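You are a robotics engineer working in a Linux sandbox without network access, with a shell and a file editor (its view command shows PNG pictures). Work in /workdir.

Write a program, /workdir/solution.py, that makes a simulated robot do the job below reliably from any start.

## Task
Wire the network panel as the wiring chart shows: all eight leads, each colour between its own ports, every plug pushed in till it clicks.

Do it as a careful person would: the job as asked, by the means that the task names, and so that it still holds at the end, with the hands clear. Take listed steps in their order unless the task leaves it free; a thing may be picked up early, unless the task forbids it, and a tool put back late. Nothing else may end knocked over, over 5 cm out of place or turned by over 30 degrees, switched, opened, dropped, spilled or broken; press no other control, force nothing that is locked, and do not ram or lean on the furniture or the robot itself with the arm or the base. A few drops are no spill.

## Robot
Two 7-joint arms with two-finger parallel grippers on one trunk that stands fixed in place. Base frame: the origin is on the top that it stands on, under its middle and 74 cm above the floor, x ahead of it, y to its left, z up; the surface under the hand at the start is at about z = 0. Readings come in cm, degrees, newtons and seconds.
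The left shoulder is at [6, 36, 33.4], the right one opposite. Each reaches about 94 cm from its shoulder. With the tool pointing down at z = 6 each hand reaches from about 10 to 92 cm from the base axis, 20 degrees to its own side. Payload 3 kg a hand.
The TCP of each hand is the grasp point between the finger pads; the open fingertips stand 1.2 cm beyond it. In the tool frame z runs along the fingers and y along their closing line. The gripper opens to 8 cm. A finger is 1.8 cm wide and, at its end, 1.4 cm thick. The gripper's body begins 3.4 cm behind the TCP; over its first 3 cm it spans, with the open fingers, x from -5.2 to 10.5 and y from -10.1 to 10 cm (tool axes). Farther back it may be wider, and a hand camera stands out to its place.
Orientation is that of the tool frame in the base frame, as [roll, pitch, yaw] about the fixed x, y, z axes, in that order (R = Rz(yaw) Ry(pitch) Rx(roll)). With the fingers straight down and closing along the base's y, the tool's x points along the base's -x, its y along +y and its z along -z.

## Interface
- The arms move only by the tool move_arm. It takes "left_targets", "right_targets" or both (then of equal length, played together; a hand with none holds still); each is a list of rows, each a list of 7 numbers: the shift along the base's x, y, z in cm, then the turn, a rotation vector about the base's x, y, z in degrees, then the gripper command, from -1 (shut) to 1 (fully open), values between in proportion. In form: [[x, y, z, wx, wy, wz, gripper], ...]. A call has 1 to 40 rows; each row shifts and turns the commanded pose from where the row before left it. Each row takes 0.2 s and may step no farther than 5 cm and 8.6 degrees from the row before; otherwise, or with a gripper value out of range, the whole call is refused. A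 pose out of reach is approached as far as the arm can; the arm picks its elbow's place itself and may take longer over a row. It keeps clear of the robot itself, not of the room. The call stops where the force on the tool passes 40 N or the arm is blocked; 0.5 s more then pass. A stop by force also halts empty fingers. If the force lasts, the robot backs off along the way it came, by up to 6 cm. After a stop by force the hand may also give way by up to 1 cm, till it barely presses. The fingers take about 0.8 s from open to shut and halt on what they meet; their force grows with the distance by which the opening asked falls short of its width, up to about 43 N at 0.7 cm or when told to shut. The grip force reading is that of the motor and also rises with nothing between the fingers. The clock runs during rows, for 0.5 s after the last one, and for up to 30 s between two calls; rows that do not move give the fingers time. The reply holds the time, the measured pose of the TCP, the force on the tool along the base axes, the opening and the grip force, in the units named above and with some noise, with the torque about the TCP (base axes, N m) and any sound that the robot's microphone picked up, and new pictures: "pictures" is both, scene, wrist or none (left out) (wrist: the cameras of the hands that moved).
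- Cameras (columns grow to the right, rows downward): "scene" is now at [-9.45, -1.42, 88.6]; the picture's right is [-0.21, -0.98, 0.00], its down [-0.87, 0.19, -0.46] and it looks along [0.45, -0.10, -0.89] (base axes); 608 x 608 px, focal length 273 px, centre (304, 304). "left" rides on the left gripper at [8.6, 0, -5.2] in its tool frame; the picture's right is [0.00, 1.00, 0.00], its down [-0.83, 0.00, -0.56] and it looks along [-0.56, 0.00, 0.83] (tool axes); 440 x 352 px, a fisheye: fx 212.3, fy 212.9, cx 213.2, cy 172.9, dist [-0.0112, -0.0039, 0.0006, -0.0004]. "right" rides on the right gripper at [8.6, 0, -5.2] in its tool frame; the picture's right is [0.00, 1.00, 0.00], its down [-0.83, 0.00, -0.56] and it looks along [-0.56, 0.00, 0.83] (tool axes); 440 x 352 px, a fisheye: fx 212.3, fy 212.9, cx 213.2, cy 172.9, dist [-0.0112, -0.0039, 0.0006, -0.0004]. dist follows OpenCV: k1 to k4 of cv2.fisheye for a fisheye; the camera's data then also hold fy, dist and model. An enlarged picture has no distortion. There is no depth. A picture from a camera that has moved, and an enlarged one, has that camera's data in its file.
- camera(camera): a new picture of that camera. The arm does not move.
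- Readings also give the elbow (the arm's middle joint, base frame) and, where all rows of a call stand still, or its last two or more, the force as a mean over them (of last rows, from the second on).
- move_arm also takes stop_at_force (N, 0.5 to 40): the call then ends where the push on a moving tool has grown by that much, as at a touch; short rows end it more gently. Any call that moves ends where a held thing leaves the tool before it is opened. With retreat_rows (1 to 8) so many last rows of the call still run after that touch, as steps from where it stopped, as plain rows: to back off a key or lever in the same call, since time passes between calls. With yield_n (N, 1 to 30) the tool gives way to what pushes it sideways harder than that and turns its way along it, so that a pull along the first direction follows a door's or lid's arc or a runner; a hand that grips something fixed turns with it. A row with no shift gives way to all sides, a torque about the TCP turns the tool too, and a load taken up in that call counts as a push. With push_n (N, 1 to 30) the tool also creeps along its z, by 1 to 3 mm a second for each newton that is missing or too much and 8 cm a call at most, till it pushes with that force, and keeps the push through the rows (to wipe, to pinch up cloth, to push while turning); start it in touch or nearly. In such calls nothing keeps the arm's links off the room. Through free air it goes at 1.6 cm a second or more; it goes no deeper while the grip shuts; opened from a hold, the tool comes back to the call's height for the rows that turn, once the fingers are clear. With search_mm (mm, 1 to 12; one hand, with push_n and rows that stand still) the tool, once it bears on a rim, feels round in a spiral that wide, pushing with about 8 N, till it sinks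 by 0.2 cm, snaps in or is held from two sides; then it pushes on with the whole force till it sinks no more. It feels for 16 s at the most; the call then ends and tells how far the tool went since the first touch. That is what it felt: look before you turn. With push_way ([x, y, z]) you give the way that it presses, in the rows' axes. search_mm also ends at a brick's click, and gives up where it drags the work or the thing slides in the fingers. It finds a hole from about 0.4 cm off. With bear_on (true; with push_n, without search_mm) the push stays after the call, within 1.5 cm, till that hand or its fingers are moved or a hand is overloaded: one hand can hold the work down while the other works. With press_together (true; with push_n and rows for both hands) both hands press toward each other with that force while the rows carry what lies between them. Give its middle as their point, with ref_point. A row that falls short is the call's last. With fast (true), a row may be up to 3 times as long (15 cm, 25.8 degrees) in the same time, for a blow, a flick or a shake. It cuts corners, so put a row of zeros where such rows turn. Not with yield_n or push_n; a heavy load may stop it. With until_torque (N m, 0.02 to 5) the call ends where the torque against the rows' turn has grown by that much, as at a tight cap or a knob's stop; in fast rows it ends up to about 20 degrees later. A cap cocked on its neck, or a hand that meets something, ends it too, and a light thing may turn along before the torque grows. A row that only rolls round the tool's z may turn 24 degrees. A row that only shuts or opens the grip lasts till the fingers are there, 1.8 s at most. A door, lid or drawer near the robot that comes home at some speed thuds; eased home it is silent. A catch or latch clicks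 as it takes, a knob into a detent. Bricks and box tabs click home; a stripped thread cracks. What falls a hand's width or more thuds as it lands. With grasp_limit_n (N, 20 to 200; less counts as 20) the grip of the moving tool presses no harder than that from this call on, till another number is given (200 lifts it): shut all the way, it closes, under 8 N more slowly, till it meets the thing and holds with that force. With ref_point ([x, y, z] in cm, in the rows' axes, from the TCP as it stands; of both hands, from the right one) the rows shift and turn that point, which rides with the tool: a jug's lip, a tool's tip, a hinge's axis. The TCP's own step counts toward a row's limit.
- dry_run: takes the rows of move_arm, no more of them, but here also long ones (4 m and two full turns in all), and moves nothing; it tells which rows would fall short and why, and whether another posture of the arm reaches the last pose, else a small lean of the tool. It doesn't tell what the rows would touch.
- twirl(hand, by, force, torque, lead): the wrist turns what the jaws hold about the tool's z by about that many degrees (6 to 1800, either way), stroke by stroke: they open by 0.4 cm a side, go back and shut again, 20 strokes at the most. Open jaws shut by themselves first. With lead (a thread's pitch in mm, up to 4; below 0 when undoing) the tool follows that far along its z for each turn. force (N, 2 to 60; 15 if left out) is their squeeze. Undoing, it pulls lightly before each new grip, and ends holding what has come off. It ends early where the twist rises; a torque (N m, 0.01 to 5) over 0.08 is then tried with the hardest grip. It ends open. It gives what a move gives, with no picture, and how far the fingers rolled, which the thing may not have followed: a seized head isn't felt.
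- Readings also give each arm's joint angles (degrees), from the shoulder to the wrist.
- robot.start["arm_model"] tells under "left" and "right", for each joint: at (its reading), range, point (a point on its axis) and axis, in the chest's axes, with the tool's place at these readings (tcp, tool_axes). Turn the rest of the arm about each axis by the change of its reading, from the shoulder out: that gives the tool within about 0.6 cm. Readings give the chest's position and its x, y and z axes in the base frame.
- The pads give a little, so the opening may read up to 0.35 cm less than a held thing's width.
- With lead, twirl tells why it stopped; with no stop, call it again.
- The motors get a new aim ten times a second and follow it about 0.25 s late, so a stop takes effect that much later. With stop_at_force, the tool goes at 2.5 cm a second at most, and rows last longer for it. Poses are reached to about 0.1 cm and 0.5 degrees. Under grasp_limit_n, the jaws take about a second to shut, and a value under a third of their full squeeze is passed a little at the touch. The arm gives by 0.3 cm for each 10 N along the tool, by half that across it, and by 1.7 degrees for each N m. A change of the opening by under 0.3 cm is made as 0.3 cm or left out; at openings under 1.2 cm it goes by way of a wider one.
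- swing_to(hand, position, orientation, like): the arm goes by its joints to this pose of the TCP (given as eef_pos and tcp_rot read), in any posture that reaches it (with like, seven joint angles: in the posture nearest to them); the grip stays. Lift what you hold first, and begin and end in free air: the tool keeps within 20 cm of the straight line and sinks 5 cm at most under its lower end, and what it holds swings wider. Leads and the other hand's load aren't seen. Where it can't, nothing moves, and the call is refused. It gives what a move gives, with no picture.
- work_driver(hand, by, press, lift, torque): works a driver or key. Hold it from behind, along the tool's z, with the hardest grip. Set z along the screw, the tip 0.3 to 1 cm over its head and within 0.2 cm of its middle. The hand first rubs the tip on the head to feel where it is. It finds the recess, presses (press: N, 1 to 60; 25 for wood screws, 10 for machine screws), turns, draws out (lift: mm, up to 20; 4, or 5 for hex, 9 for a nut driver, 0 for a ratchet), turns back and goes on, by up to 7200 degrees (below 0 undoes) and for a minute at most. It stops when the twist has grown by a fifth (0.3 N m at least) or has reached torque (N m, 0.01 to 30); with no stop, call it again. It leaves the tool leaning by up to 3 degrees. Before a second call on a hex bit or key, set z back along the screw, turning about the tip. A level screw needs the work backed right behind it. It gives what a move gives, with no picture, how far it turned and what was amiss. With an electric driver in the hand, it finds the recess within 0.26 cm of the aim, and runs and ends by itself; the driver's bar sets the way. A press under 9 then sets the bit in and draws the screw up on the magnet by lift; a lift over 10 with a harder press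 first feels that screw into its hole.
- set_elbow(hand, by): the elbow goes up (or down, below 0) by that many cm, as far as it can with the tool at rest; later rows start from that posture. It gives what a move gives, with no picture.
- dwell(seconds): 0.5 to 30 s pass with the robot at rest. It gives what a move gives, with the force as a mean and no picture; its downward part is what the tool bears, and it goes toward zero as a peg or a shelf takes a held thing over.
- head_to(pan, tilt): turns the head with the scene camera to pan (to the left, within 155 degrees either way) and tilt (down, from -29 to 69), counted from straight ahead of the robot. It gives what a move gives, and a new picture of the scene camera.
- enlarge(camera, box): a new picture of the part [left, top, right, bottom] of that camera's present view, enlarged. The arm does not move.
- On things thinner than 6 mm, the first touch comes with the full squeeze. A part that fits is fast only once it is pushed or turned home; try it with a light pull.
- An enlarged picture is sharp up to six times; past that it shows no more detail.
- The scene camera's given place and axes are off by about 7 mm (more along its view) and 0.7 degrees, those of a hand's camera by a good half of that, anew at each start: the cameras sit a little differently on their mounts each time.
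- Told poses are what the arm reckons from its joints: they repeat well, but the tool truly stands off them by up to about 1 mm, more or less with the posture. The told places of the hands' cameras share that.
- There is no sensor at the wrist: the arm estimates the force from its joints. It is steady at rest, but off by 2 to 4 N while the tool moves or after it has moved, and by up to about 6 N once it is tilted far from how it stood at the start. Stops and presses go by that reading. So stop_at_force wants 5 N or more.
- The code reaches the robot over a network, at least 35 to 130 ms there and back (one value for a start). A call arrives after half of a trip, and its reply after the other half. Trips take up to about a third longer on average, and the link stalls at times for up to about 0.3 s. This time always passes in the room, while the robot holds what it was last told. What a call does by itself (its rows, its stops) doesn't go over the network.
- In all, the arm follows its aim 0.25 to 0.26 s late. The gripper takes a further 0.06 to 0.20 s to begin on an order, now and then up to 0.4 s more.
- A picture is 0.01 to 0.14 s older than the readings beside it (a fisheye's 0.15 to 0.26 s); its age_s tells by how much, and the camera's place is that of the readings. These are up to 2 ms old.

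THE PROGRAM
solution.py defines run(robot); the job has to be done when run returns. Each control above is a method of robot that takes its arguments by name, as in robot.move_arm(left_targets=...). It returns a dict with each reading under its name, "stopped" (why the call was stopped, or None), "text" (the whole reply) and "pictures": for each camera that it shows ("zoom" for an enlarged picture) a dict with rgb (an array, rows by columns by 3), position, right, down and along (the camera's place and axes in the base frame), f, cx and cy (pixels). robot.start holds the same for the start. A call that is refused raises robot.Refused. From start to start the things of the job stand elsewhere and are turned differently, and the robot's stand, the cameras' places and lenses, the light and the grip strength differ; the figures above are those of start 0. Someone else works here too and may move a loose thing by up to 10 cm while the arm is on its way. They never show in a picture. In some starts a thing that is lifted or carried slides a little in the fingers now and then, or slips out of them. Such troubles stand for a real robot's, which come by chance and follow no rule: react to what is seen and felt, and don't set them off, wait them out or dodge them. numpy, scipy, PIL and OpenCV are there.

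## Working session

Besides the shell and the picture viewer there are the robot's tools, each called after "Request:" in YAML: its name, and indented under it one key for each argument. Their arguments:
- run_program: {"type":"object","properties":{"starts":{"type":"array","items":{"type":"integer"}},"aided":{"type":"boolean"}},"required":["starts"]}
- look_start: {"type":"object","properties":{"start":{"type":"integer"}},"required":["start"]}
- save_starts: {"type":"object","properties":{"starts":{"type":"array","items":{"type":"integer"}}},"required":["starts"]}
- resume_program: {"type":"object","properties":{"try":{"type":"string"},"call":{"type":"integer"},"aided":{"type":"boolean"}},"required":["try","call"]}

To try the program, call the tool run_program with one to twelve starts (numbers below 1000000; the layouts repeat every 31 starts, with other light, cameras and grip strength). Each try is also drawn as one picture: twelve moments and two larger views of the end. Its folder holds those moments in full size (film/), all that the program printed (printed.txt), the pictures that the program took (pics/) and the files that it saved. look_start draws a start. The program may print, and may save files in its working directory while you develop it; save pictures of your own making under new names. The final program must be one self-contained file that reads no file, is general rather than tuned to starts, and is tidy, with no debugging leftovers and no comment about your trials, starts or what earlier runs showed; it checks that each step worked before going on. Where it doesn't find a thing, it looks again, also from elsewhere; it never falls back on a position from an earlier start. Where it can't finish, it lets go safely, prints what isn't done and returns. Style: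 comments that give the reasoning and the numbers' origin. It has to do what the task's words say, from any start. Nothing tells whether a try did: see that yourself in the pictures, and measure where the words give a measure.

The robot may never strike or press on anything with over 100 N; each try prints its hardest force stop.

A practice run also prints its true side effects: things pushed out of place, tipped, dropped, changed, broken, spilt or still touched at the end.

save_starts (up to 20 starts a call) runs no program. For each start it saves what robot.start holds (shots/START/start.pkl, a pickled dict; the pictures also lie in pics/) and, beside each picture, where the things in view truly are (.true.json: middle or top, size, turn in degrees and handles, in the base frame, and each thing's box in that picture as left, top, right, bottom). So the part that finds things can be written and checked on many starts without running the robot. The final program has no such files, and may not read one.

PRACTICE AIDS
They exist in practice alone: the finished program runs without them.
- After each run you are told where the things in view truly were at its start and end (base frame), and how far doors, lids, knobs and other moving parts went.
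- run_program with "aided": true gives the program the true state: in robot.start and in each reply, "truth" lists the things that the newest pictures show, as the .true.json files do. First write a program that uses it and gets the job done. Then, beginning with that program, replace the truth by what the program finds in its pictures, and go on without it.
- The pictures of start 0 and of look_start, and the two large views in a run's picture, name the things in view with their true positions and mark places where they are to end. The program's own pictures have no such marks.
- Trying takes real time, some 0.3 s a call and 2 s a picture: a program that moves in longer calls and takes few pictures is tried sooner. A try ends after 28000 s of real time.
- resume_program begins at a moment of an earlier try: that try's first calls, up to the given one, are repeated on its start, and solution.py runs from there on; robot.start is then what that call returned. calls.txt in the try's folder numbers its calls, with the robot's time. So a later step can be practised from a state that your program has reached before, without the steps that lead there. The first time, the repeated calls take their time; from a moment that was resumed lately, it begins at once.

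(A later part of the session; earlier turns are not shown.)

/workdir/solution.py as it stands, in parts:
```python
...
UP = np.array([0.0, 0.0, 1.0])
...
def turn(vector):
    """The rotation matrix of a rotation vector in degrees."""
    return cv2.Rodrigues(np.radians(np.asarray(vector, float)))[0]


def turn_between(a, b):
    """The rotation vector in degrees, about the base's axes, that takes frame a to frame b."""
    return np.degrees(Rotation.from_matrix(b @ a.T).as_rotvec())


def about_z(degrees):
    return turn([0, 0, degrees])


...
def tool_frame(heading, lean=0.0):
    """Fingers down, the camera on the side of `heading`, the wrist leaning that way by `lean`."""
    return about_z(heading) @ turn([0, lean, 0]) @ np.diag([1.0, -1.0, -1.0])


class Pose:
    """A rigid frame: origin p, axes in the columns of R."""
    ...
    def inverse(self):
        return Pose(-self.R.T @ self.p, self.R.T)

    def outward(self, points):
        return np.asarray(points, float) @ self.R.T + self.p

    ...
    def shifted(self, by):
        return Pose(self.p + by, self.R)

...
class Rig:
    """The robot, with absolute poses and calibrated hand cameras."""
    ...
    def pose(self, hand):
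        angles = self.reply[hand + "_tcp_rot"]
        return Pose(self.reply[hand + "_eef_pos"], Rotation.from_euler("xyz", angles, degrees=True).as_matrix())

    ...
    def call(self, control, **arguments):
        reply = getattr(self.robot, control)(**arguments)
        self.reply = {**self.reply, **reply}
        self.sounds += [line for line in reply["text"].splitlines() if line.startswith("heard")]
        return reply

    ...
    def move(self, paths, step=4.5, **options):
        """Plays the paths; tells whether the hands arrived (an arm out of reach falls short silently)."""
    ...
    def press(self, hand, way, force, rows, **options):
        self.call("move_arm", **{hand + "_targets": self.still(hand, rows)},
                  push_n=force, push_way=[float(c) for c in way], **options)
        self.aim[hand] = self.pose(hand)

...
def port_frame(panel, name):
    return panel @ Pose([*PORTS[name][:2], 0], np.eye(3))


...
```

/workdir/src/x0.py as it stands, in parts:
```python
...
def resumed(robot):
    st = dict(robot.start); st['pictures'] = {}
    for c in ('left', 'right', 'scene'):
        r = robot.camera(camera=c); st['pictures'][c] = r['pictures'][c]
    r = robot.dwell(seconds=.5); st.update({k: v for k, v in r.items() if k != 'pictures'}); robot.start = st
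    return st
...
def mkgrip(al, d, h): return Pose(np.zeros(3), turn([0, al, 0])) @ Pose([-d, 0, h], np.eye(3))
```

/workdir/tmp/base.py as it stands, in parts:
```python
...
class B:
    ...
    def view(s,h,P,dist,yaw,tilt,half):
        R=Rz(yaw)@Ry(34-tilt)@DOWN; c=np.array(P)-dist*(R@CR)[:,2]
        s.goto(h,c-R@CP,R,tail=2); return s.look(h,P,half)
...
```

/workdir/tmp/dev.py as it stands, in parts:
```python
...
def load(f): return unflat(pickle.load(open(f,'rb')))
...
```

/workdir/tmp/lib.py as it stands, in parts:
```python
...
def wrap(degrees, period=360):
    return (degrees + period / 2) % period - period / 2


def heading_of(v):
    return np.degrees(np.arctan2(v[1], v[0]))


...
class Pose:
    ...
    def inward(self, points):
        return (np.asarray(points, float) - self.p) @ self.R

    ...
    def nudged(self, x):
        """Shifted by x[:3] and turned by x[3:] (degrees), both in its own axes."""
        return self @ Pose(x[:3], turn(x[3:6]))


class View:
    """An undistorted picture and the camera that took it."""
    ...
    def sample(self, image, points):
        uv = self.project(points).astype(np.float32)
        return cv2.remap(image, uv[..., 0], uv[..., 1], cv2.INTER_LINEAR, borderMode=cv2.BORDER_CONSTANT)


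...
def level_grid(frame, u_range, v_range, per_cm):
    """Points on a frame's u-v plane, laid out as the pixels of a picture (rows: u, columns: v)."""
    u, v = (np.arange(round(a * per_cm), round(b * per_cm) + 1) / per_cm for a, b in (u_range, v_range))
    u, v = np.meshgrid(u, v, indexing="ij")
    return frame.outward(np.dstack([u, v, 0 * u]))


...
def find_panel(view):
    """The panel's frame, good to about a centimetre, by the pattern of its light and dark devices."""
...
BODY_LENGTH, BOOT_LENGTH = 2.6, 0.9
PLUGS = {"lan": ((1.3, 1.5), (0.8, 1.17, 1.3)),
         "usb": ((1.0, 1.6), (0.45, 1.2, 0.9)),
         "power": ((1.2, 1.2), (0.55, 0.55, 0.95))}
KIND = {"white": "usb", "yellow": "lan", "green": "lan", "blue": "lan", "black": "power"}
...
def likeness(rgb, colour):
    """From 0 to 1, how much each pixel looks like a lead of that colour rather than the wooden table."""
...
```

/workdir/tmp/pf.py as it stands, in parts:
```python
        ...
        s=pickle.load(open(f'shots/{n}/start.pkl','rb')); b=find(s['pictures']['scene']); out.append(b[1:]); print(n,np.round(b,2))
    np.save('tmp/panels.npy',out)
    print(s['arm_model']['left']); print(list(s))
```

View /workdir/tmp/a.png

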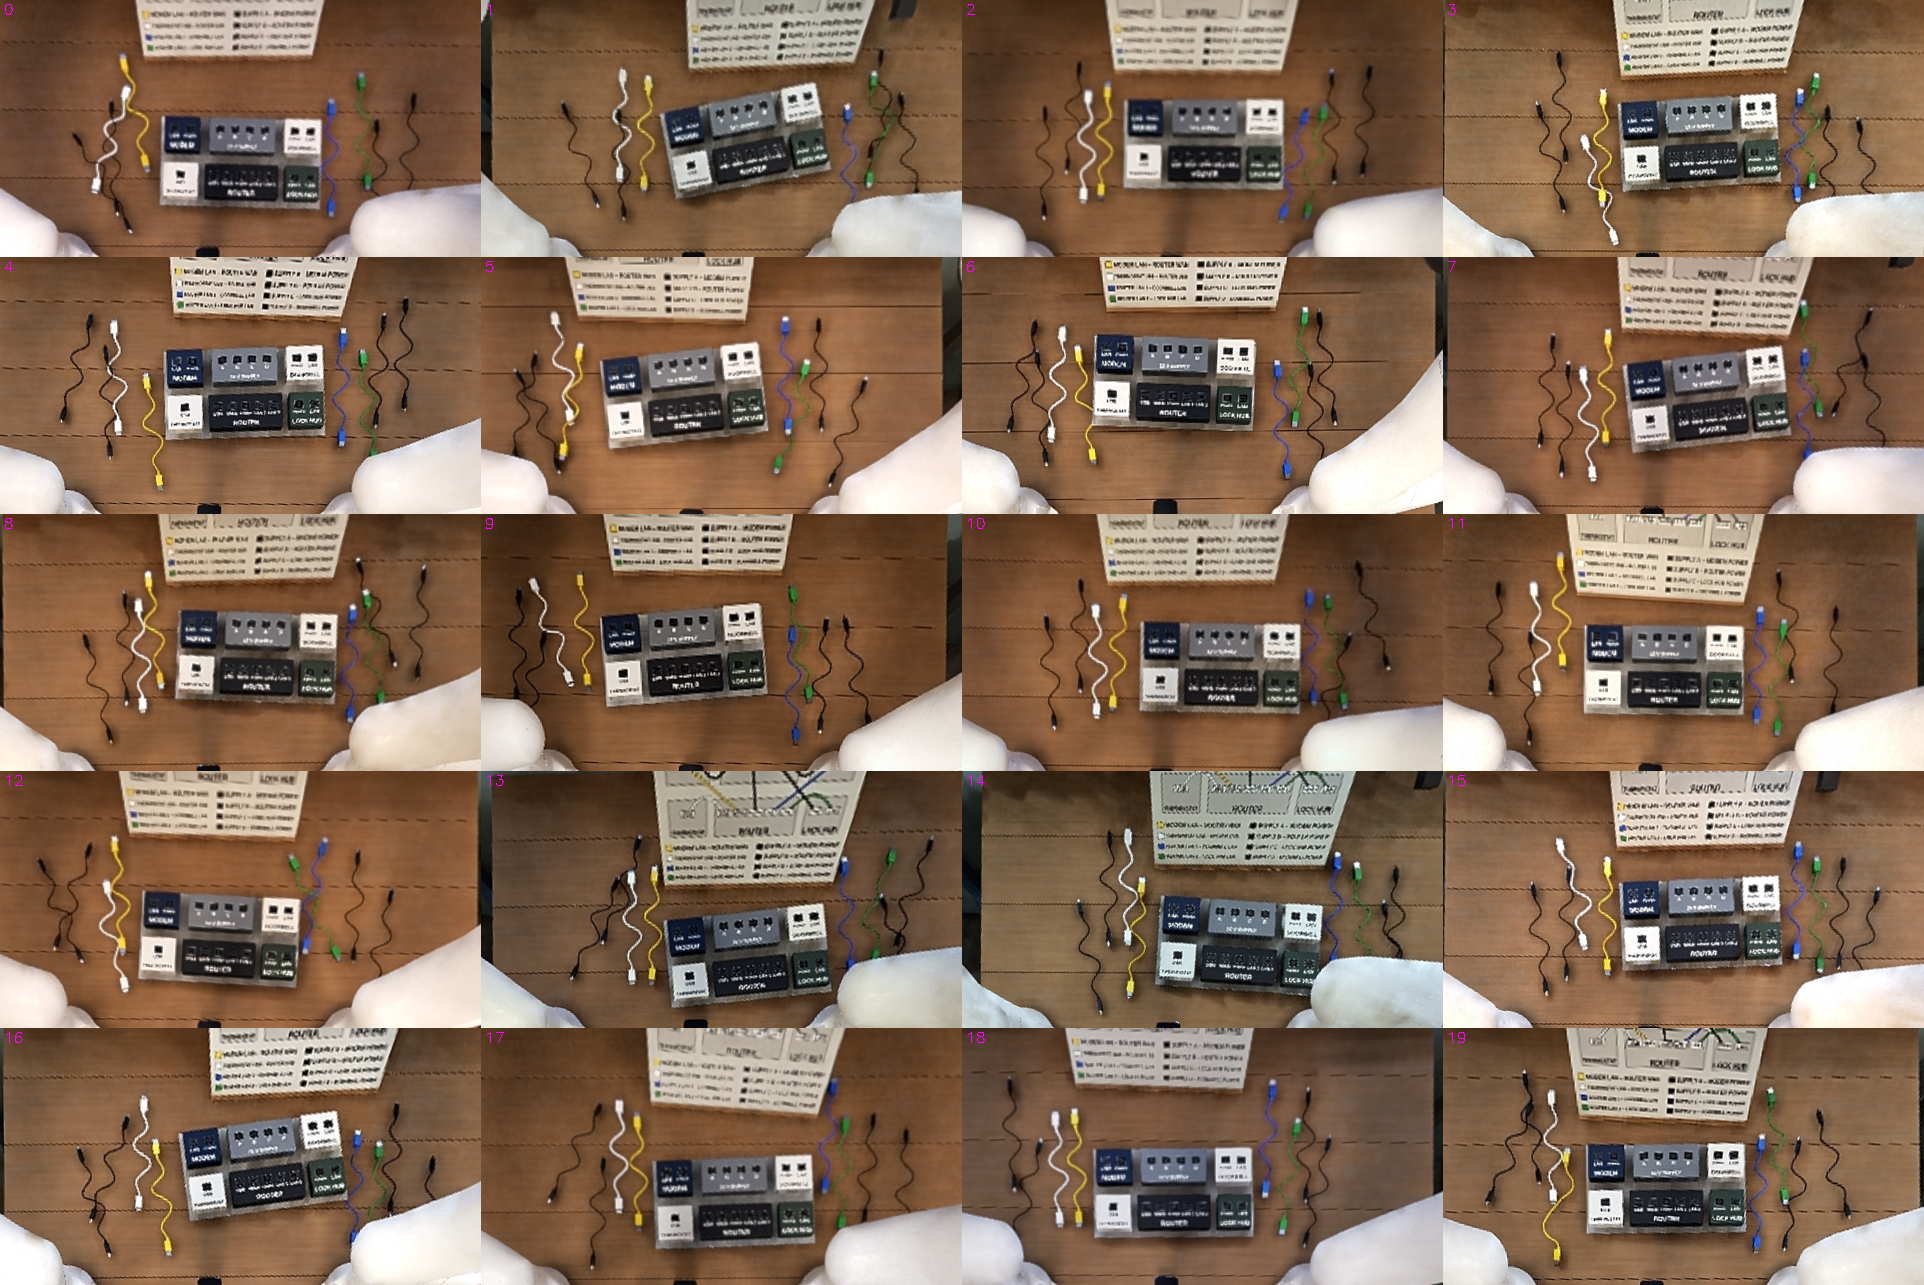

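```bash
cd /workdir && cat > src/x4.py <<'EOF'
def run(robot):
    resumed(robot); rig = Rig(robot); h = 'right'; rig.opening[h] = 0
    panel = Pose([32.57, -8.45, 3.36], about_z(-1.15)); L = 1.3
    grip = mkgrip(33.7, .35, 2.1)
    def rel():
        p = seat.inverse() @ rig.pose(h) @ grip
        return f"{p.outward([0, 0, L]).round(2)} {turn_between(np.eye(3), p.R).round(1)} F{rig.reply[h+'_ft_force']} T{rig.reply[h+'_wrist_torque']} t{rig.reply['clock']} {rig.sounds} {rig.reply['stopped']}"
    first = True
    for port, du, dv, da, dt in [('ROUTER LAN 1', 0,0,4,0), ('ROUTER LAN 1', 0,0,-5,0), ('ROUTER LAN 1', 0,0,0,4), ('ROUTER LAN 1', 0,0,8,0)]:
        seat = port_frame(panel, port) @ Pose(np.zeros(3), tool_frame(0))
        tip = Pose([0, 0, L], np.eye(3))
        G = seat @ Pose([du, dv, -.2], turn([0, da, dt])) @ tip.inverse() @ grip.inverse()
        T = rig.pose(h)
        if first: rig.move({h: [T.shifted(3*UP)]}); first = False
        rig.move({h: [G.shifted(1.8*UP), G]}, step=1.5); rig.sounds.clear(); print(du, dv, da, dt, rel())
        rig.press(h, -UP, 24, 8, yield_n=3); print('    yield', rel())
        for a, t in [(4, 2), (-8, -4), (4, 2), (-4, 2), (8, -4), (-4, 2)]:
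            if rig.sounds: break
            n = abs(a); w = seat.R @ [0, a/n, t/n]
            rig.call('move_arm', right_targets=[[0,0,0,*map(float, w),-1]]*n, push_n=26, push_way=[0,0,-1], yield_n=3, ref_point=[float(c) for c in seat.p - .3*UP - rig.pose(h).p])
            rig.aim[h] = rig.pose(h); print('    rock', a, t, rel())
        rig.move({h: [rig.pose(h).shifted(2.5*UP)]}, step=.7)
EOF
cat src/[a-w]_*.py src/x0.py src/x4.py > solution.py
```

```text
(no output)
```

Request:
resume_program:
  try: "013_start2"
  call: 108

```text
start 2: the program ran to its end; ended at 269 s after 36 calls; force stops 3, the hardest at 40 N; side effects: np yellow lead a is still touched; np yellow lead is still touched; picture: runs/017_start2/film.png
truly, at the start (base frame, cm): yellow network lead middle [38.0, 16.5, 0.2]; yellow network plug middle [25.6, 17.4, 0.7], turned -94.0 degrees; yellow network plug middle [50.3, 15.6, 0.7], turned -94.0 degrees; white usb lead middle [37.1, 21.2, 0.2]; white usb plug middle [24.8, 21.9, 0.5], turned -93.0 degrees; white usb plug middle [49.2, 20.5, 0.5], turned -93.0 degrees; black power lead middle [44.4, 24.4, 0.2]; black power plug middle [32.3, 25.9, 0.6], turned -97.0 degrees; black power plug middle [56.5, 22.8, 0.6], turned -97.0 degrees; black power lead middle [33.1, 31.7, 0.2]; black power plug middle [20.8, 31.9, 0.6], turned -91.0 degrees; black power plug middle [45.2, 31.4, 0.6], turned -91.0 degrees; blue network lead middle [31.6, -31.0, 0.3]; blue network plug middle [19.6, -28.1, 0.7], turned -103.0 degrees; blue network plug middle [43.7, -33.8, 0.7], turned -103.0 degrees; green network lead middle [32.3, -36.4, 0.2]
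truly, at the end (base frame, cm): yellow network lead middle [35.2, -4.2, 7.2]; yellow network plug middle [32.0, -11.9, 6.3], turned 88.0 degrees; yellow network plug middle [43.1, 6.2, 4.4], turned -119.0 degrees; white usb lead middle [26.2, -3.6, 3.1]; white usb plug middle [32.0, -3.9, 4.3], turned 76.0 degrees; black power lead middle [44.5, 24.4, 0.2]; black power plug middle [32.3, 25.9, 0.6], turned -97.0 degrees; black power plug middle [56.6, 22.8, 0.6], turned -97.0 degrees; black power lead middle [33.1, 31.7, 0.2]; black power plug middle [20.8, 31.9, 0.6], turned -91.0 degrees; black power plug middle [45.2, 31.4, 0.6], turned -91.0 degrees; blue network lead middle [31.6, -31.0, 0.3]; blue network plug middle [19.6, -28.1, 0.7], turned -103.0 degrees; blue network plug middle [43.7, -33.8, 0.7], turned -103.0 degrees; green network lead middle [32.3, -36.4, 0.2]; green network plug middle [20.1, -34.3, 0.7], turned -100.0 degrees
  -0.9] F[0.4, 1.5, 1.9] T[-0.19, 0.04, 0.26] t233.7 [] stopped in row 8 (right hand): the force on the tool passed its limit at 40 N (the readings are from after the stop); the commanded pose is now the measured one
    rock 4 2 [ 0.05 -0.04  1.01] [-0.2 -2.9  0.3] F[-1.1, 0.5, 23.5] T[0.0, 0.52, 0.66] t235.1 [] None
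    rock -4 2 [-0.04 -0.08  1.09] [-0.1 -5.5  2.1] F[-0.7, 3.7, 14.8] T[0.07, 0.34, 0.67] t236.5 [] None
    rock 8 -4 [-0.1  -0.02  1.05] [ 0.  -5.2 -0.7] F[1.7, 1.8, 2.9] T[0.02, 0.37, 0.29] t237.7 [] stopped in row 4 (right hand): the force on the tool passed its limit at 40 N (the readings are from after the stop); the commanded pose is now the measured one
    rock -4 2 [-0.1  -0.03  1.02] [-0.  -5.5 -0.2] F[1.7, 2.3, 1.8] T[-0.01, 0.41, 0.36] t238.7 [] stopped in row 3 (right hand): the force on the tool passed its limit at 40 N (the readings are from after the stop); the commanded pose is now the measured one
0 0 0 4 [-0.04 -0.02 -0.18] [ 0.1 -0.3  3.8] F[2.7, 1.5, 0.1] T[0.15, 0.21, 0.44] t241.7 [] None
    yield [-0.04 -0.01  0.5 ] [-0.2 -0.6  3.4] F[0.5, 3.1, 22.5] T[0.17, 0.26, 0.5] t243.9 [] None
    rock 4 2 [ 0.02 -0.02  0.53] [-0.1  3.3  5.1] F[2.3, 1.4, 24.6] T[0.15, 0.28, 0.71] t245.3 [] None
    rock -8 -4 [-0.07 -0.02  0.99] [-0.5 -4.4  1.8] F[4.5, 3.7, 12.8] T[0.03, 0.1, 0.53] t247.4 [] None
    rock 4 2 [-0.04 -0.02  1.14] [-0.5 -1.2  3.3] F[3.9, 1.3, 23.4] T[0.06, 0.6, 0.56] t248.8 [] None
    rock -4 2 [-0.13 -0.04  1.19] [-0.2 -4.3  5. ] F[0.8, 2.9, 25.3] T[-0.03, 0.13, 0.75] t250.2 [] None
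    rock 8 -4 [ 0.08 -0.03  1.6 ] [-0.2  3.3  2.4] F[2.9, 1.7, 22.4] T[0.13, 0.62, 0.47] t252.4 ['heard: snap'] None
0 0 8 0 [ 0.02  0.01 -0.2 ] [-0.3  8.   0.2] F[2.4, 0.9, 0.6] T[0.09, 0.27, 0.34] t255.6 [] None
    yield [ 0.08 -0.05  0.87] [-0.3  7.8  0.3] F[-0.6, 1.7, 23.2] T[0.05, 0.36, 0.24] t257.8 [] None
    rock 4 2 [ 0.2  -0.03  0.89] [-0.4 11.5  1.7] F[1.1, 0.7, 25.1] T[-0.18, 0.34, 0.59] t259.2 [] None
    rock -8 -4 [ 0.12 -0.06  1.12] [ 0.2  3.7 -0.7] F[1.3, 1.6, 20.6] T[0.02, 0.08, 0.29] t261.4 [] None
    rock 4 2 [ 0.24 -0.07  1.2 ] [0.  7.2 0.7] F[3.3, 1.2, 23.3] T[0.11, 0.52, 0.5] t262.7 [] None
    rock -4 2 [ 0.19 -0.03  1.25] [-0.1  3.7  2.4] F[2.7, 0.7, 23.2] T[0.05, 0.35, 0.6] t264.1 [] None
    rock 8 -4 [ 0.54 -0.04  1.34] [ 0.2 11.3 -0.2] F[3.2, -0.6, 26.8] T[0.03, 0.51, 0.02] t266.3 [] None
    rock -4 2 [ 0.46 -0.03  1.72] [0.  8.  1.1] F[4.0, 0.8, 23.2] T[-0.12, 0.33, 0.33] t267.7 ['heard: snap'] None
```

```bash
cd /workdir; cat runs/017_start2/printed.txt | cut -c1-200; python - <<'EOF'
import pickle
for n in (0,1,5,13,14):
    s=pickle.load(open(f'/workdir/shots/{n}/start.pkl','rb')); print(n, s['left_joint angles'], s['right_joint angles'], s['left_eef_pos'], s['right_eef_pos'])
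print([ (j['range']) for j in s['arm_model']['left']['joints']] if 'joints' in s['arm_model']['left'] else s['arm_model']['left'])
print(s.keys())
EOF
sed -n 1,12p runs/013_start2/calls.txt | cut -c1-200
```

```text
0 0 4 0 [-0.01 -0.05 -0.23] [-0.1  4.1 -0.3] F[2.7, 1.4, 0.1] T[0.08, 0.29, 0.34] t219.0 [] None
    yield [ 0.03 -0.07  0.84] [-0.1  3.7 -0.4] F[-1.0, 0.7, 24.5] T[-0.06, 0.35, 0.32] t221.2 [] None
    rock 4 2 [ 0.22 -0.05  0.88] [-0.3  7.8  1.2] F[3.6, -0.2, 24.3] T[0.03, 0.34, 0.45] t222.6 [] None
    rock -8 -4 [ 0.15 -0.05  1.43] [-0.2  0.4 -2. ] F[-1.0, 1.1, 25.6] T[-0.22, 0.14, 0.41] t224.8 ['heard: snap'] None
0 0 -5 0 [ 0.04 -0.02 -0.19] [ 0.1 -5.1 -0.1] F[2.2, 2.0, 0.9] T[-0.03, 0.11, 0.23] t228.0 [] None
    yield [ 0.1  -0.02  0.73] [ 0.  -5.4  0. ] F[-0.5, 1.1, 23.0] T[-0.15, 0.25, 0.35] t230.2 [] None
    rock 4 2 [ 0.16 -0.03  0.82] [ 0.  -1.4  1.1] F[-0.1, 0.1, 21.6] T[-0.03, 0.39, 0.56] t231.5 [] None
    rock -8 -4 [-0.04 -0.02  0.91] [-0.  -6.  -0.9] F[0.4, 1.5, 1.9] T[-0.19, 0.04, 0.26] t233.7 [] stopped in row 8 (right hand): the force on the tool passed its limit at 40 N (the readings are from
    rock 4 2 [ 0.05 -0.04  1.01] [-0.2 -2.9  0.3] F[-1.1, 0.5, 23.5] T[0.0, 0.52, 0.66] t235.1 [] None
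    rock -4 2 [-0.04 -0.08  1.09] [-0.1 -5.5  2.1] F[-0.7, 3.7, 14.8] T[0.07, 0.34, 0.67] t236.5 [] None
    rock 8 -4 [-0.1  -0.02  1.05] [ 0.  -5.2 -0.7] F[1.7, 1.8, 2.9] T[0.02, 0.37, 0.29] t237.7 [] stopped in row 4 (right hand): the force on the tool passed its limit at 40 N (the readings are from a
    rock -4 2 [-0.1  -0.03  1.02] [-0.  -5.5 -0.2] F[1.7, 2.3, 1.8] T[-0.01, 0.41, 0.36] t238.7 [] stopped in row 3 (right hand): the force on the tool passed its limit at 40 N (the readings are from 
0 0 0 4 [-0.04 -0.02 -0.18] [ 0.1 -0.3  3.8] F[2.7, 1.5, 0.1] T[0.15, 0.21, 0.44] t241.7 [] None
    yield [-0.04 -0.01  0.5 ] [-0.2 -0.6  3.4] F[0.5, 3.1, 22.5] T[0.17, 0.26, 0.5] t243.9 [] None
    rock 4 2 [ 0.02 -0.02  0.53] [-0.1  3.3  5.1] F[2.3, 1.4, 24.6] T[0.15, 0.28, 0.71] t245.3 [] None
    rock -8 -4 [-0.07 -0.02  0.99] [-0.5 -4.4  1.8] F[4.5, 3.7, 12.8] T[0.03, 0.1, 0.53] t247.4 [] None
    rock 4 2 [-0.04 -0.02  1.14] [-0.5 -1.2  3.3] F[3.9, 1.3, 23.4] T[0.06, 0.6, 0.56] t248.8 [] None
    rock -4 2 [-0.13 -0.04  1.19] [-0.2 -4.3  5. ] F[0.8, 2.9, 25.3] T[-0.03, 0.13, 0.75] t250.2 [] None
    rock 8 -4 [ 0.08 -0.03  1.6 ] [-0.2  3.3  2.4] F[2.9, 1.7, 22.4] T[0.13, 0.62, 0.47] t252.4 ['heard: snap'] None
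0 0 8 0 [ 0.02  0.01 -0.2 ] [-0.3  8.   0.2] F[2.4, 0.9, 0.6] T[0.09, 0.27, 0.34] t255.6 [] None
    yield [ 0.08 -0.05  0.87] [-0.3  7.8  0.3] F[-0.6, 1.7, 23.2] T[0.05, 0.36, 0.24] t257.8 [] None
    rock 4 2 [ 0.2  -0.03  0.89] [-0.4 11.5  1.7] F[1.1, 0.7, 25.1] T[-0.18, 0.34, 0.59] t259.2 [] None
    rock -8 -4 [ 0.12 -0.06  1.12] [ 0.2  3.7 -0.7] F[1.3, 1.6, 20.6] T[0.02, 0.08, 0.29] t261.4 [] None
    rock 4 2 [ 0.24 -0.07  1.2 ] [0.  7.2 0.7] F[3.3, 1.2, 23.3] T[0.11, 0.52, 0.5] t262.7 [] None
    rock -4 2 [ 0.19 -0.03  1.25] [-0.1  3.7  2.4] F[2.7, 0.7, 23.2] T[0.05, 0.35, 0.6] t264.1 [] None
    rock 8 -4 [ 0.54 -0.04  1.34] [ 0.2 11.3 -0.2] F[3.2, -0.6, 26.8] T[0.03, 0.51, 0.02] t266.3 [] None
    rock -4 2 [ 0.46 -0.03  1.72] [0.  8.  1.1] F[4.0, 0.8, 23.2] T[-0.12, 0.33, 0.33] t267.7 ['heard: snap'] None
0 [21.3, 4.6, 4.0, 110.8, -0.4, 64.7, 25.5] [6.1, -24.5, 5.0, 140.7, 2.3, 63.9, 9.6] [58.26, 11.4, 34.55] [46.48, -27.74, 35.23]
1 [17.4, 24.1, 3.5, 96.4, -1.7, 59.6, 21.5] [3.7, -26.6, 4.2, 145.5, 2.1, 61.1, 6.4] [68.28, 12.76, 25.87] [45.24, -30.41, 33.29]
5 [4.5, -10.2, 2.1, 132.5, 0.4, 57.7, 6.3] [15.9, 9.9, 5.9, 108.9, -1.1, 61.3, 22.2] [53.86, 30.4, 31.7] [61.82, -14.07, 31.19]
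13 [25.7, 8.6, 6.9, 111.8, -1.2, 59.7, 33.2] [1.1, -15.7, 4.6, 135.4, 1.4, 60.3, 4.8] [55.82, 4.49, 30.49] [51.41, -31.25, 33.48]
14 [33.7, 19.5, 4.6, 94.4, -1.7, 66.1, 38.7] [-5.1, -24.4, 2.1, 147.7, 0.9, 56.6, -3.8] [57.93, -4.02, 31.73] [45.83, -38.13, 30.63]
{'at': [33.66, 19.51, 4.58, 94.43, -1.67, 66.12, 38.65], 'range': [[-164.0, 164.0], [-99.0, 99.0], [-164.0, 164.0], [6.0, 174.0], [-164.0, 164.0], [-33.0, 179.0], [-209.0, 119.0]], 'point': [[6.0, 36.0, 0.0], [6.0, 36.0, 0.0], [14.79, 30.15, 29.79], [20.87, 25.3, 27.04], [51.05, 1.47, 19.04], [51.05, 1.47, 19.04], [57.92, -4.02, 8.34]], 'axis': [[0.0, 0.0, -1.0], [0.5543, 0.8323, 0.0], [-0.278, 0.1851, -0.9426], [0.6152, 0.788, -0.0267], [-0.7141, 0.5712, 0.4048], [0.6246, 0.7809, 0.0], [0.0001, 0.0, 1.0]], 'slides': [False, False, False, False, False, False, False], 'tcp': [57.92, -4.02, -1.66], 'tool_axes': [[-1.0, 0.0, 0.0001], [0.0, 1.0, 0.0], [-0.0001, 0.0, -1.0]]}
dict_keys(['stopped', 'text', 'clock', 'left_eef_pos', 'left_tcp_rot', 'left_ft_force', 'left_wrist_torque', 'left_opening', 'left_grip_force', 'left_joint angles', 'left_elbow', 'right_eef_pos', 'right_tcp_rot', 'right_ft_force', 'right_wrist_torque', 'right_opening', 'right_grip_force', 'right_joint angles', 'right_elbow', 'chest position', 'chest axes', 'head pan, tilt', 'pictures', 'arm_model'])
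1 3.2 s move_arm
2 3.3 s enlarge
3 7.3 s move_arm
4 7.4 s enlarge
5 9.8 s move_arm
6 9.9 s enlarge
7 13.1 s move_arm
8 13.2 s enlarge
9 15.0 s move_arm
10 15.1 s enlarge
11 16.9 s move_arm
12 17.0 s enlarge
```

```bash
cd /workdir
cat > src/d_table.py <<'EOF'


# ---------------------------------------------------------------- seeing what lies on the table

CORD = 0.45  # a cord's thickness


def find_chart(view, panel):
    """The frame of the chart's lower edge and half its width: the large pale sheet behind the panel."""
    per_cm = 3
    grid = level_grid(Pose(panel.p * [1, 1, 0], panel.R), (18, 50), (-45, 45), per_cm)
    pale = np.uint8(cv2.blur(view.sample(likeness(view.rgb, "white"), grid), (3, 3)) > 0.4)
    # Opening removes white leads (under 2 cm wide) once closing has filled in the print.
    pale = cv2.morphologyEx(pale, cv2.MORPH_CLOSE, np.ones((4, 4)))
    pale = cv2.morphologyEx(pale, cv2.MORPH_OPEN, np.ones((3, 4 * per_cm)))
    count, labels, stats, _ = cv2.connectedComponentsWithStats(pale)
    if count < 2:
        return None
    sheet = labels == 1 + stats[1:, cv2.CC_STAT_AREA].argmax()
    columns = np.flatnonzero(sheet.any(0))
    edge = grid[sheet.argmax(0)[columns], columns, :2]
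    dx, dy, *middle = cv2.fitLine(edge.astype(np.float32), cv2.DIST_L1, 0, 0.01, 0.01).ravel()
    frame = Pose([*middle, 0], about_z(wrap(heading_of([dx, dy]) - 90, 180)))
    behind, across, _ = frame.inward(np.column_stack([edge, 0 * columns])).T
    ends = across[abs(behind) < 2]
    return frame.nudged([0, (ends.max() + ends.min()) / 2, 0, 0, 0, 0]), np.ptp(ends) / 2


def stencil(kind, heading, per_cm):
    """Weights that give about 1 on a plug lying with its tip toward `heading`; with no kind, on a stretch of cord."""
    along, across, _ = level_grid(Pose(np.zeros(3), about_z(-heading)), (-4, 4), (-4, 4), per_cm).transpose(2, 0, 1)

    def patch(rear, front, inner, outer):
        mask = (along >= rear) & (along <= front) & (abs(across) >= inner) & (abs(across) <= outer)
        return (mask / mask.sum()).astype(np.float32)
    if kind is None:  # the fingers need the room on both sides
        return patch(-1.2, 1.2, 0, CORD / 2) - 2 * patch(-1.2, 1.2, 0.5, 2.2)
    half, front = PLUGS[kind][0][1] / 2, BODY_LENGTH / 2
    # A cord fills the middle of a body's place but not its sides; boot and cord tell the rear from the tip.
    body = patch(-front, front, half / 3, half) - patch(-front - 1.2, front, half + 0.1, half + 0.6)
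    return 0.8 * body + 0.2 * (patch(-3.2, -front, 0, CORD / 2) - patch(front + 0.8, 3.6, 0, 0.4))


def lying_spots(view, colour, kind, grid, allowed):
    """Where on a level grid a plug (or, with no kind, a cord) of that colour lies, best first.

    Each spot is (score, pose), with the pose's x along the plug toward its tip."""
    per_cm = round(1 / np.linalg.norm(grid[1, 0] - grid[0, 0]))
    like = view.sample(likeness(view.rgb, colour), grid)
    headings = np.arange(-180, 180, 6) if kind else np.arange(-90, 90, 6)
    scores = np.array([cv2.filter2D(like, -1, stencil(kind, h, per_cm), borderType=cv2.BORDER_CONSTANT)
                       for h in headings])
    best, spots = scores.max(0) * allowed, []
    while len(spots) < 24 and best.max() > 0.3:
        i, j = np.unravel_index(best.argmax(), best.shape)
        spots.append((float(best[i, j]), Pose(grid[i, j], about_z(headings[scores[:, i, j].argmax()]))))
        best[np.linalg.norm(grid - grid[i, j], axis=2) < 2.4] = 0
    return spots
EOF
cat > tmp/t8.py <<'EOF'
from dev import *
import json,time
P=np.load('panels.npy'); ims=[]
for n in range(20):
    st=pickle.load(open(f'/workdir/shots/{n}/start.pkl','rb')); v=View(st['pictures']['scene'])
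    panel=find_panel(v); ch,hw=find_chart(v,panel)
    g=level_grid(Pose([0,0,.6],np.eye(3)),(12,72),(-68,52),5)
    q=panel.inward(g); c=ch.inward(g)
    allowed=~((q[...,0]>-7.5)&(q[...,0]<17)&(abs(q[...,1])<20.5))&~((c[...,0]>-1)&(abs(c[...,1])<hw+1+.25*c[...,0]))
    im=v.sample(v.rgb,g).copy(); t0=time.time(); s=''
    px=lambda p:(int((p[1]+68)*5),int((p[0]-12)*5))
    cv2.line(im,px(ch.outward([0,-hw,0])),px(ch.outward([0,hw,0])),(255,0,255),1)
    for col in KIND:
        sp=lying_spots(v,col,KIND[col],g,allowed)
        s+=f' {col[:2]}'+str([round(a,2) for a,_ in sp[:9 if col=='black' else 3]])
        for a,p in sp[:8 if col=='black' else 2]:
            cv2.circle(im,px(p.p),7,(0,255,255),1); cv2.line(im,px(p.outward([1.4,0,0])),px(p.outward([4,0,0])),(0,255,255),1)
    print(n,panel.inward(ch.p).round(1)[:2],round(heading_of(ch.R[:,0]),1),round(hw,1),s,round(time.time()-t0,1))
    im=im[::-1,::-1].copy(); cv2.putText(im,str(n),(3,14),0,.5,(255,0,255),1); ims.append(im)
cv2.imwrite('/workdir/tmp/a.png',np.vstack([np.hstack(ims[i:i+3]) for i in range(0,18,3)])[...,::-1])
EOF
cd tmp && python t8.py
```

```text
0 [32.7  4.2] 0.2 21.5  wh[0.82, 0.7, 0.69] ye[0.36, 0.36] gr[0.59, 0.55] bl[0.71, 0.7, 0.37] bl[0.61, 0.6, 0.6, 0.54, 0.52, 0.51, 0.47, 0.46, 0.45] 2.0
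1 [ 23.3 -10.7] 3.8 21.3  wh[0.85, 0.71, 0.69] ye[] gr[0.49, 0.47] bl[0.42] bl[0.64, 0.63, 0.61, 0.58, 0.58, 0.56, 0.56, 0.52, 0.52] 1.9
2 [24.7  1.5] -0.0 21.5  wh[0.71, 0.7, 0.69] ye[0.35, 0.3] gr[0.66, 0.59, 0.31] bl[0.69, 0.67, 0.35] bl[0.62, 0.59, 0.54, 0.54, 0.47, 0.47, 0.46, 0.45, 0.44] 1.9
3 [ 29.  -11.5] 25.3 18.7  wh[0.83, 0.74, 0.64] ye[0.31] gr[0.68, 0.59, 0.35] bl[0.58, 0.51] bl[0.72, 0.71, 0.69, 0.68, 0.62, 0.59, 0.56, 0.53, 0.53] 1.9
4 [26.  -3.6] -1.0 21.3  wh[0.8, 0.79, 0.75] ye[0.33, 0.33] gr[0.71, 0.38, 0.35] bl[0.72, 0.7, 0.37] bl[0.76, 0.71, 0.63, 0.57, 0.55, 0.54, 0.53, 0.51, 0.51] 2.0
5 [26.6  4.2] -0.9 21.5  wh[0.71, 0.71, 0.65] ye[0.41, 0.35] gr[0.67, 0.63, 0.33] bl[0.62, 0.59, 0.33] bl[0.71, 0.69, 0.69, 0.67, 0.61, 0.58, 0.58, 0.57, 0.54] 2.0
6 [25.1 -3.7] 0.1 21.7  wh[0.77, 0.75, 0.71] ye[0.42, 0.36] gr[0.73, 0.69, 0.38] bl[0.75, 0.72, 0.37] bl[0.62, 0.62, 0.6, 0.59, 0.57, 0.56, 0.52, 0.52, 0.52] 1.9
7 [ 34.2 -20.7] 31.6 26.9  wh[0.71, 0.67, 0.64] ye[0.39] gr[0.56, 0.56] bl[0.69, 0.55, 0.36] bl[0.78, 0.68, 0.68, 0.66, 0.65, 0.65, 0.65, 0.63, 0.63] 1.9
8 [25.6  1.9] 1.2 21.4  wh[0.71, 0.67, 0.64] ye[0.34, 0.33] gr[0.65, 0.61] bl[0.69, 0.67, 0.36] bl[0.76, 0.72, 0.67, 0.62, 0.6, 0.6, 0.6, 0.57, 0.56] 1.9
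9 [27.5 -4.4] 0.6 21.9  wh[0.82, 0.81, 0.62] ye[0.4] gr[0.67, 0.64, 0.33] bl[0.69, 0.68, 0.33] bl[0.67, 0.63, 0.62, 0.6, 0.58, 0.54, 0.52, 0.51, 0.5] 1.9
10 [27.7  8.1] 0.2 21.5  wh[0.76, 0.69, 0.63] ye[0.37, 0.35] gr[0.57, 0.55] bl[0.65, 0.6, 0.35] bl[0.71, 0.69, 0.69, 0.68, 0.59, 0.49, 0.46, 0.43, 0.42] 1.9
11 [24.4  1.4] -3.4 21.4  wh[0.74, 0.67, 0.62] ye[0.46, 0.44] gr[0.7, 0.68, 0.36] bl[0.72, 0.72, 0.4] bl[0.74, 0.64, 0.62, 0.58, 0.56, 0.55, 0.54, 0.53, 0.53] 1.9
12 [32.2  3.8] -1.5 21.2  wh[0.83, 0.75, 0.63] ye[0.4, 0.32] gr[0.6, 0.59] bl[0.6, 0.55, 0.31] bl[0.7, 0.67, 0.65, 0.6, 0.6, 0.6, 0.6, 0.59, 0.59] 1.9
13 [23.8 -2.6] 1.7 21.7  wh[0.75, 0.75, 0.74] ye[0.36] gr[0.64, 0.58, 0.37] bl[0.67, 0.61, 0.32] bl[0.66, 0.64, 0.62, 0.62, 0.59, 0.58, 0.53, 0.52, 0.52] 1.9
14 [25.9  1.3] -0.5 21.7  wh[0.76, 0.72, 0.7] ye[0.4, 0.34] gr[0.6] bl[0.68, 0.49, 0.43] bl[0.69, 0.67, 0.65, 0.63, 0.62, 0.61, 0.61, 0.61, 0.61] 1.9
15 [26.  -0.8] 2.0 21.5  wh[0.76, 0.76, 0.69] ye[0.44] gr[0.68, 0.6, 0.32] bl[0.67, 0.66, 0.39] bl[0.73, 0.73, 0.69, 0.66, 0.65, 0.64, 0.54, 0.53, 0.51] 1.9
16 [ 23.4 -11.1] 3.9 21.5  wh[0.79, 0.68, 0.67] ye[0.37] gr[0.63] bl[0.67, 0.51, 0.35] bl[0.82, 0.77, 0.69, 0.69, 0.68, 0.67, 0.66, 0.65, 0.64] 1.9
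17 [29.3 -0.9] -3.9 21.4  wh[0.78, 0.73, 0.66] ye[0.5, 0.42] gr[0.71, 0.67, 0.37] bl[0.69, 0.68, 0.38] bl[0.56, 0.55, 0.53, 0.52, 0.51, 0.49, 0.49, 0.49, 0.48] 1.9
18 [32.5  3.8] -1.7 21.7  wh[0.75, 0.74, 0.74] ye[0.44] gr[0.68, 0.63, 0.31] bl[0.79, 0.67, 0.46] bl[0.7, 0.68, 0.67, 0.65, 0.63, 0.61, 0.58, 0.49, 0.49] 1.9
19 [23.9  1.1] -2.4 21.4  wh[0.75, 0.74, 0.66] ye[0.38, 0.33] gr[0.63, 0.62, 0.31] bl[0.7, 0.68, 0.36] bl[0.75, 0.74, 0.73, 0.72, 0.71, 0.69, 0.68, 0.68, 0.67] 2.0
```

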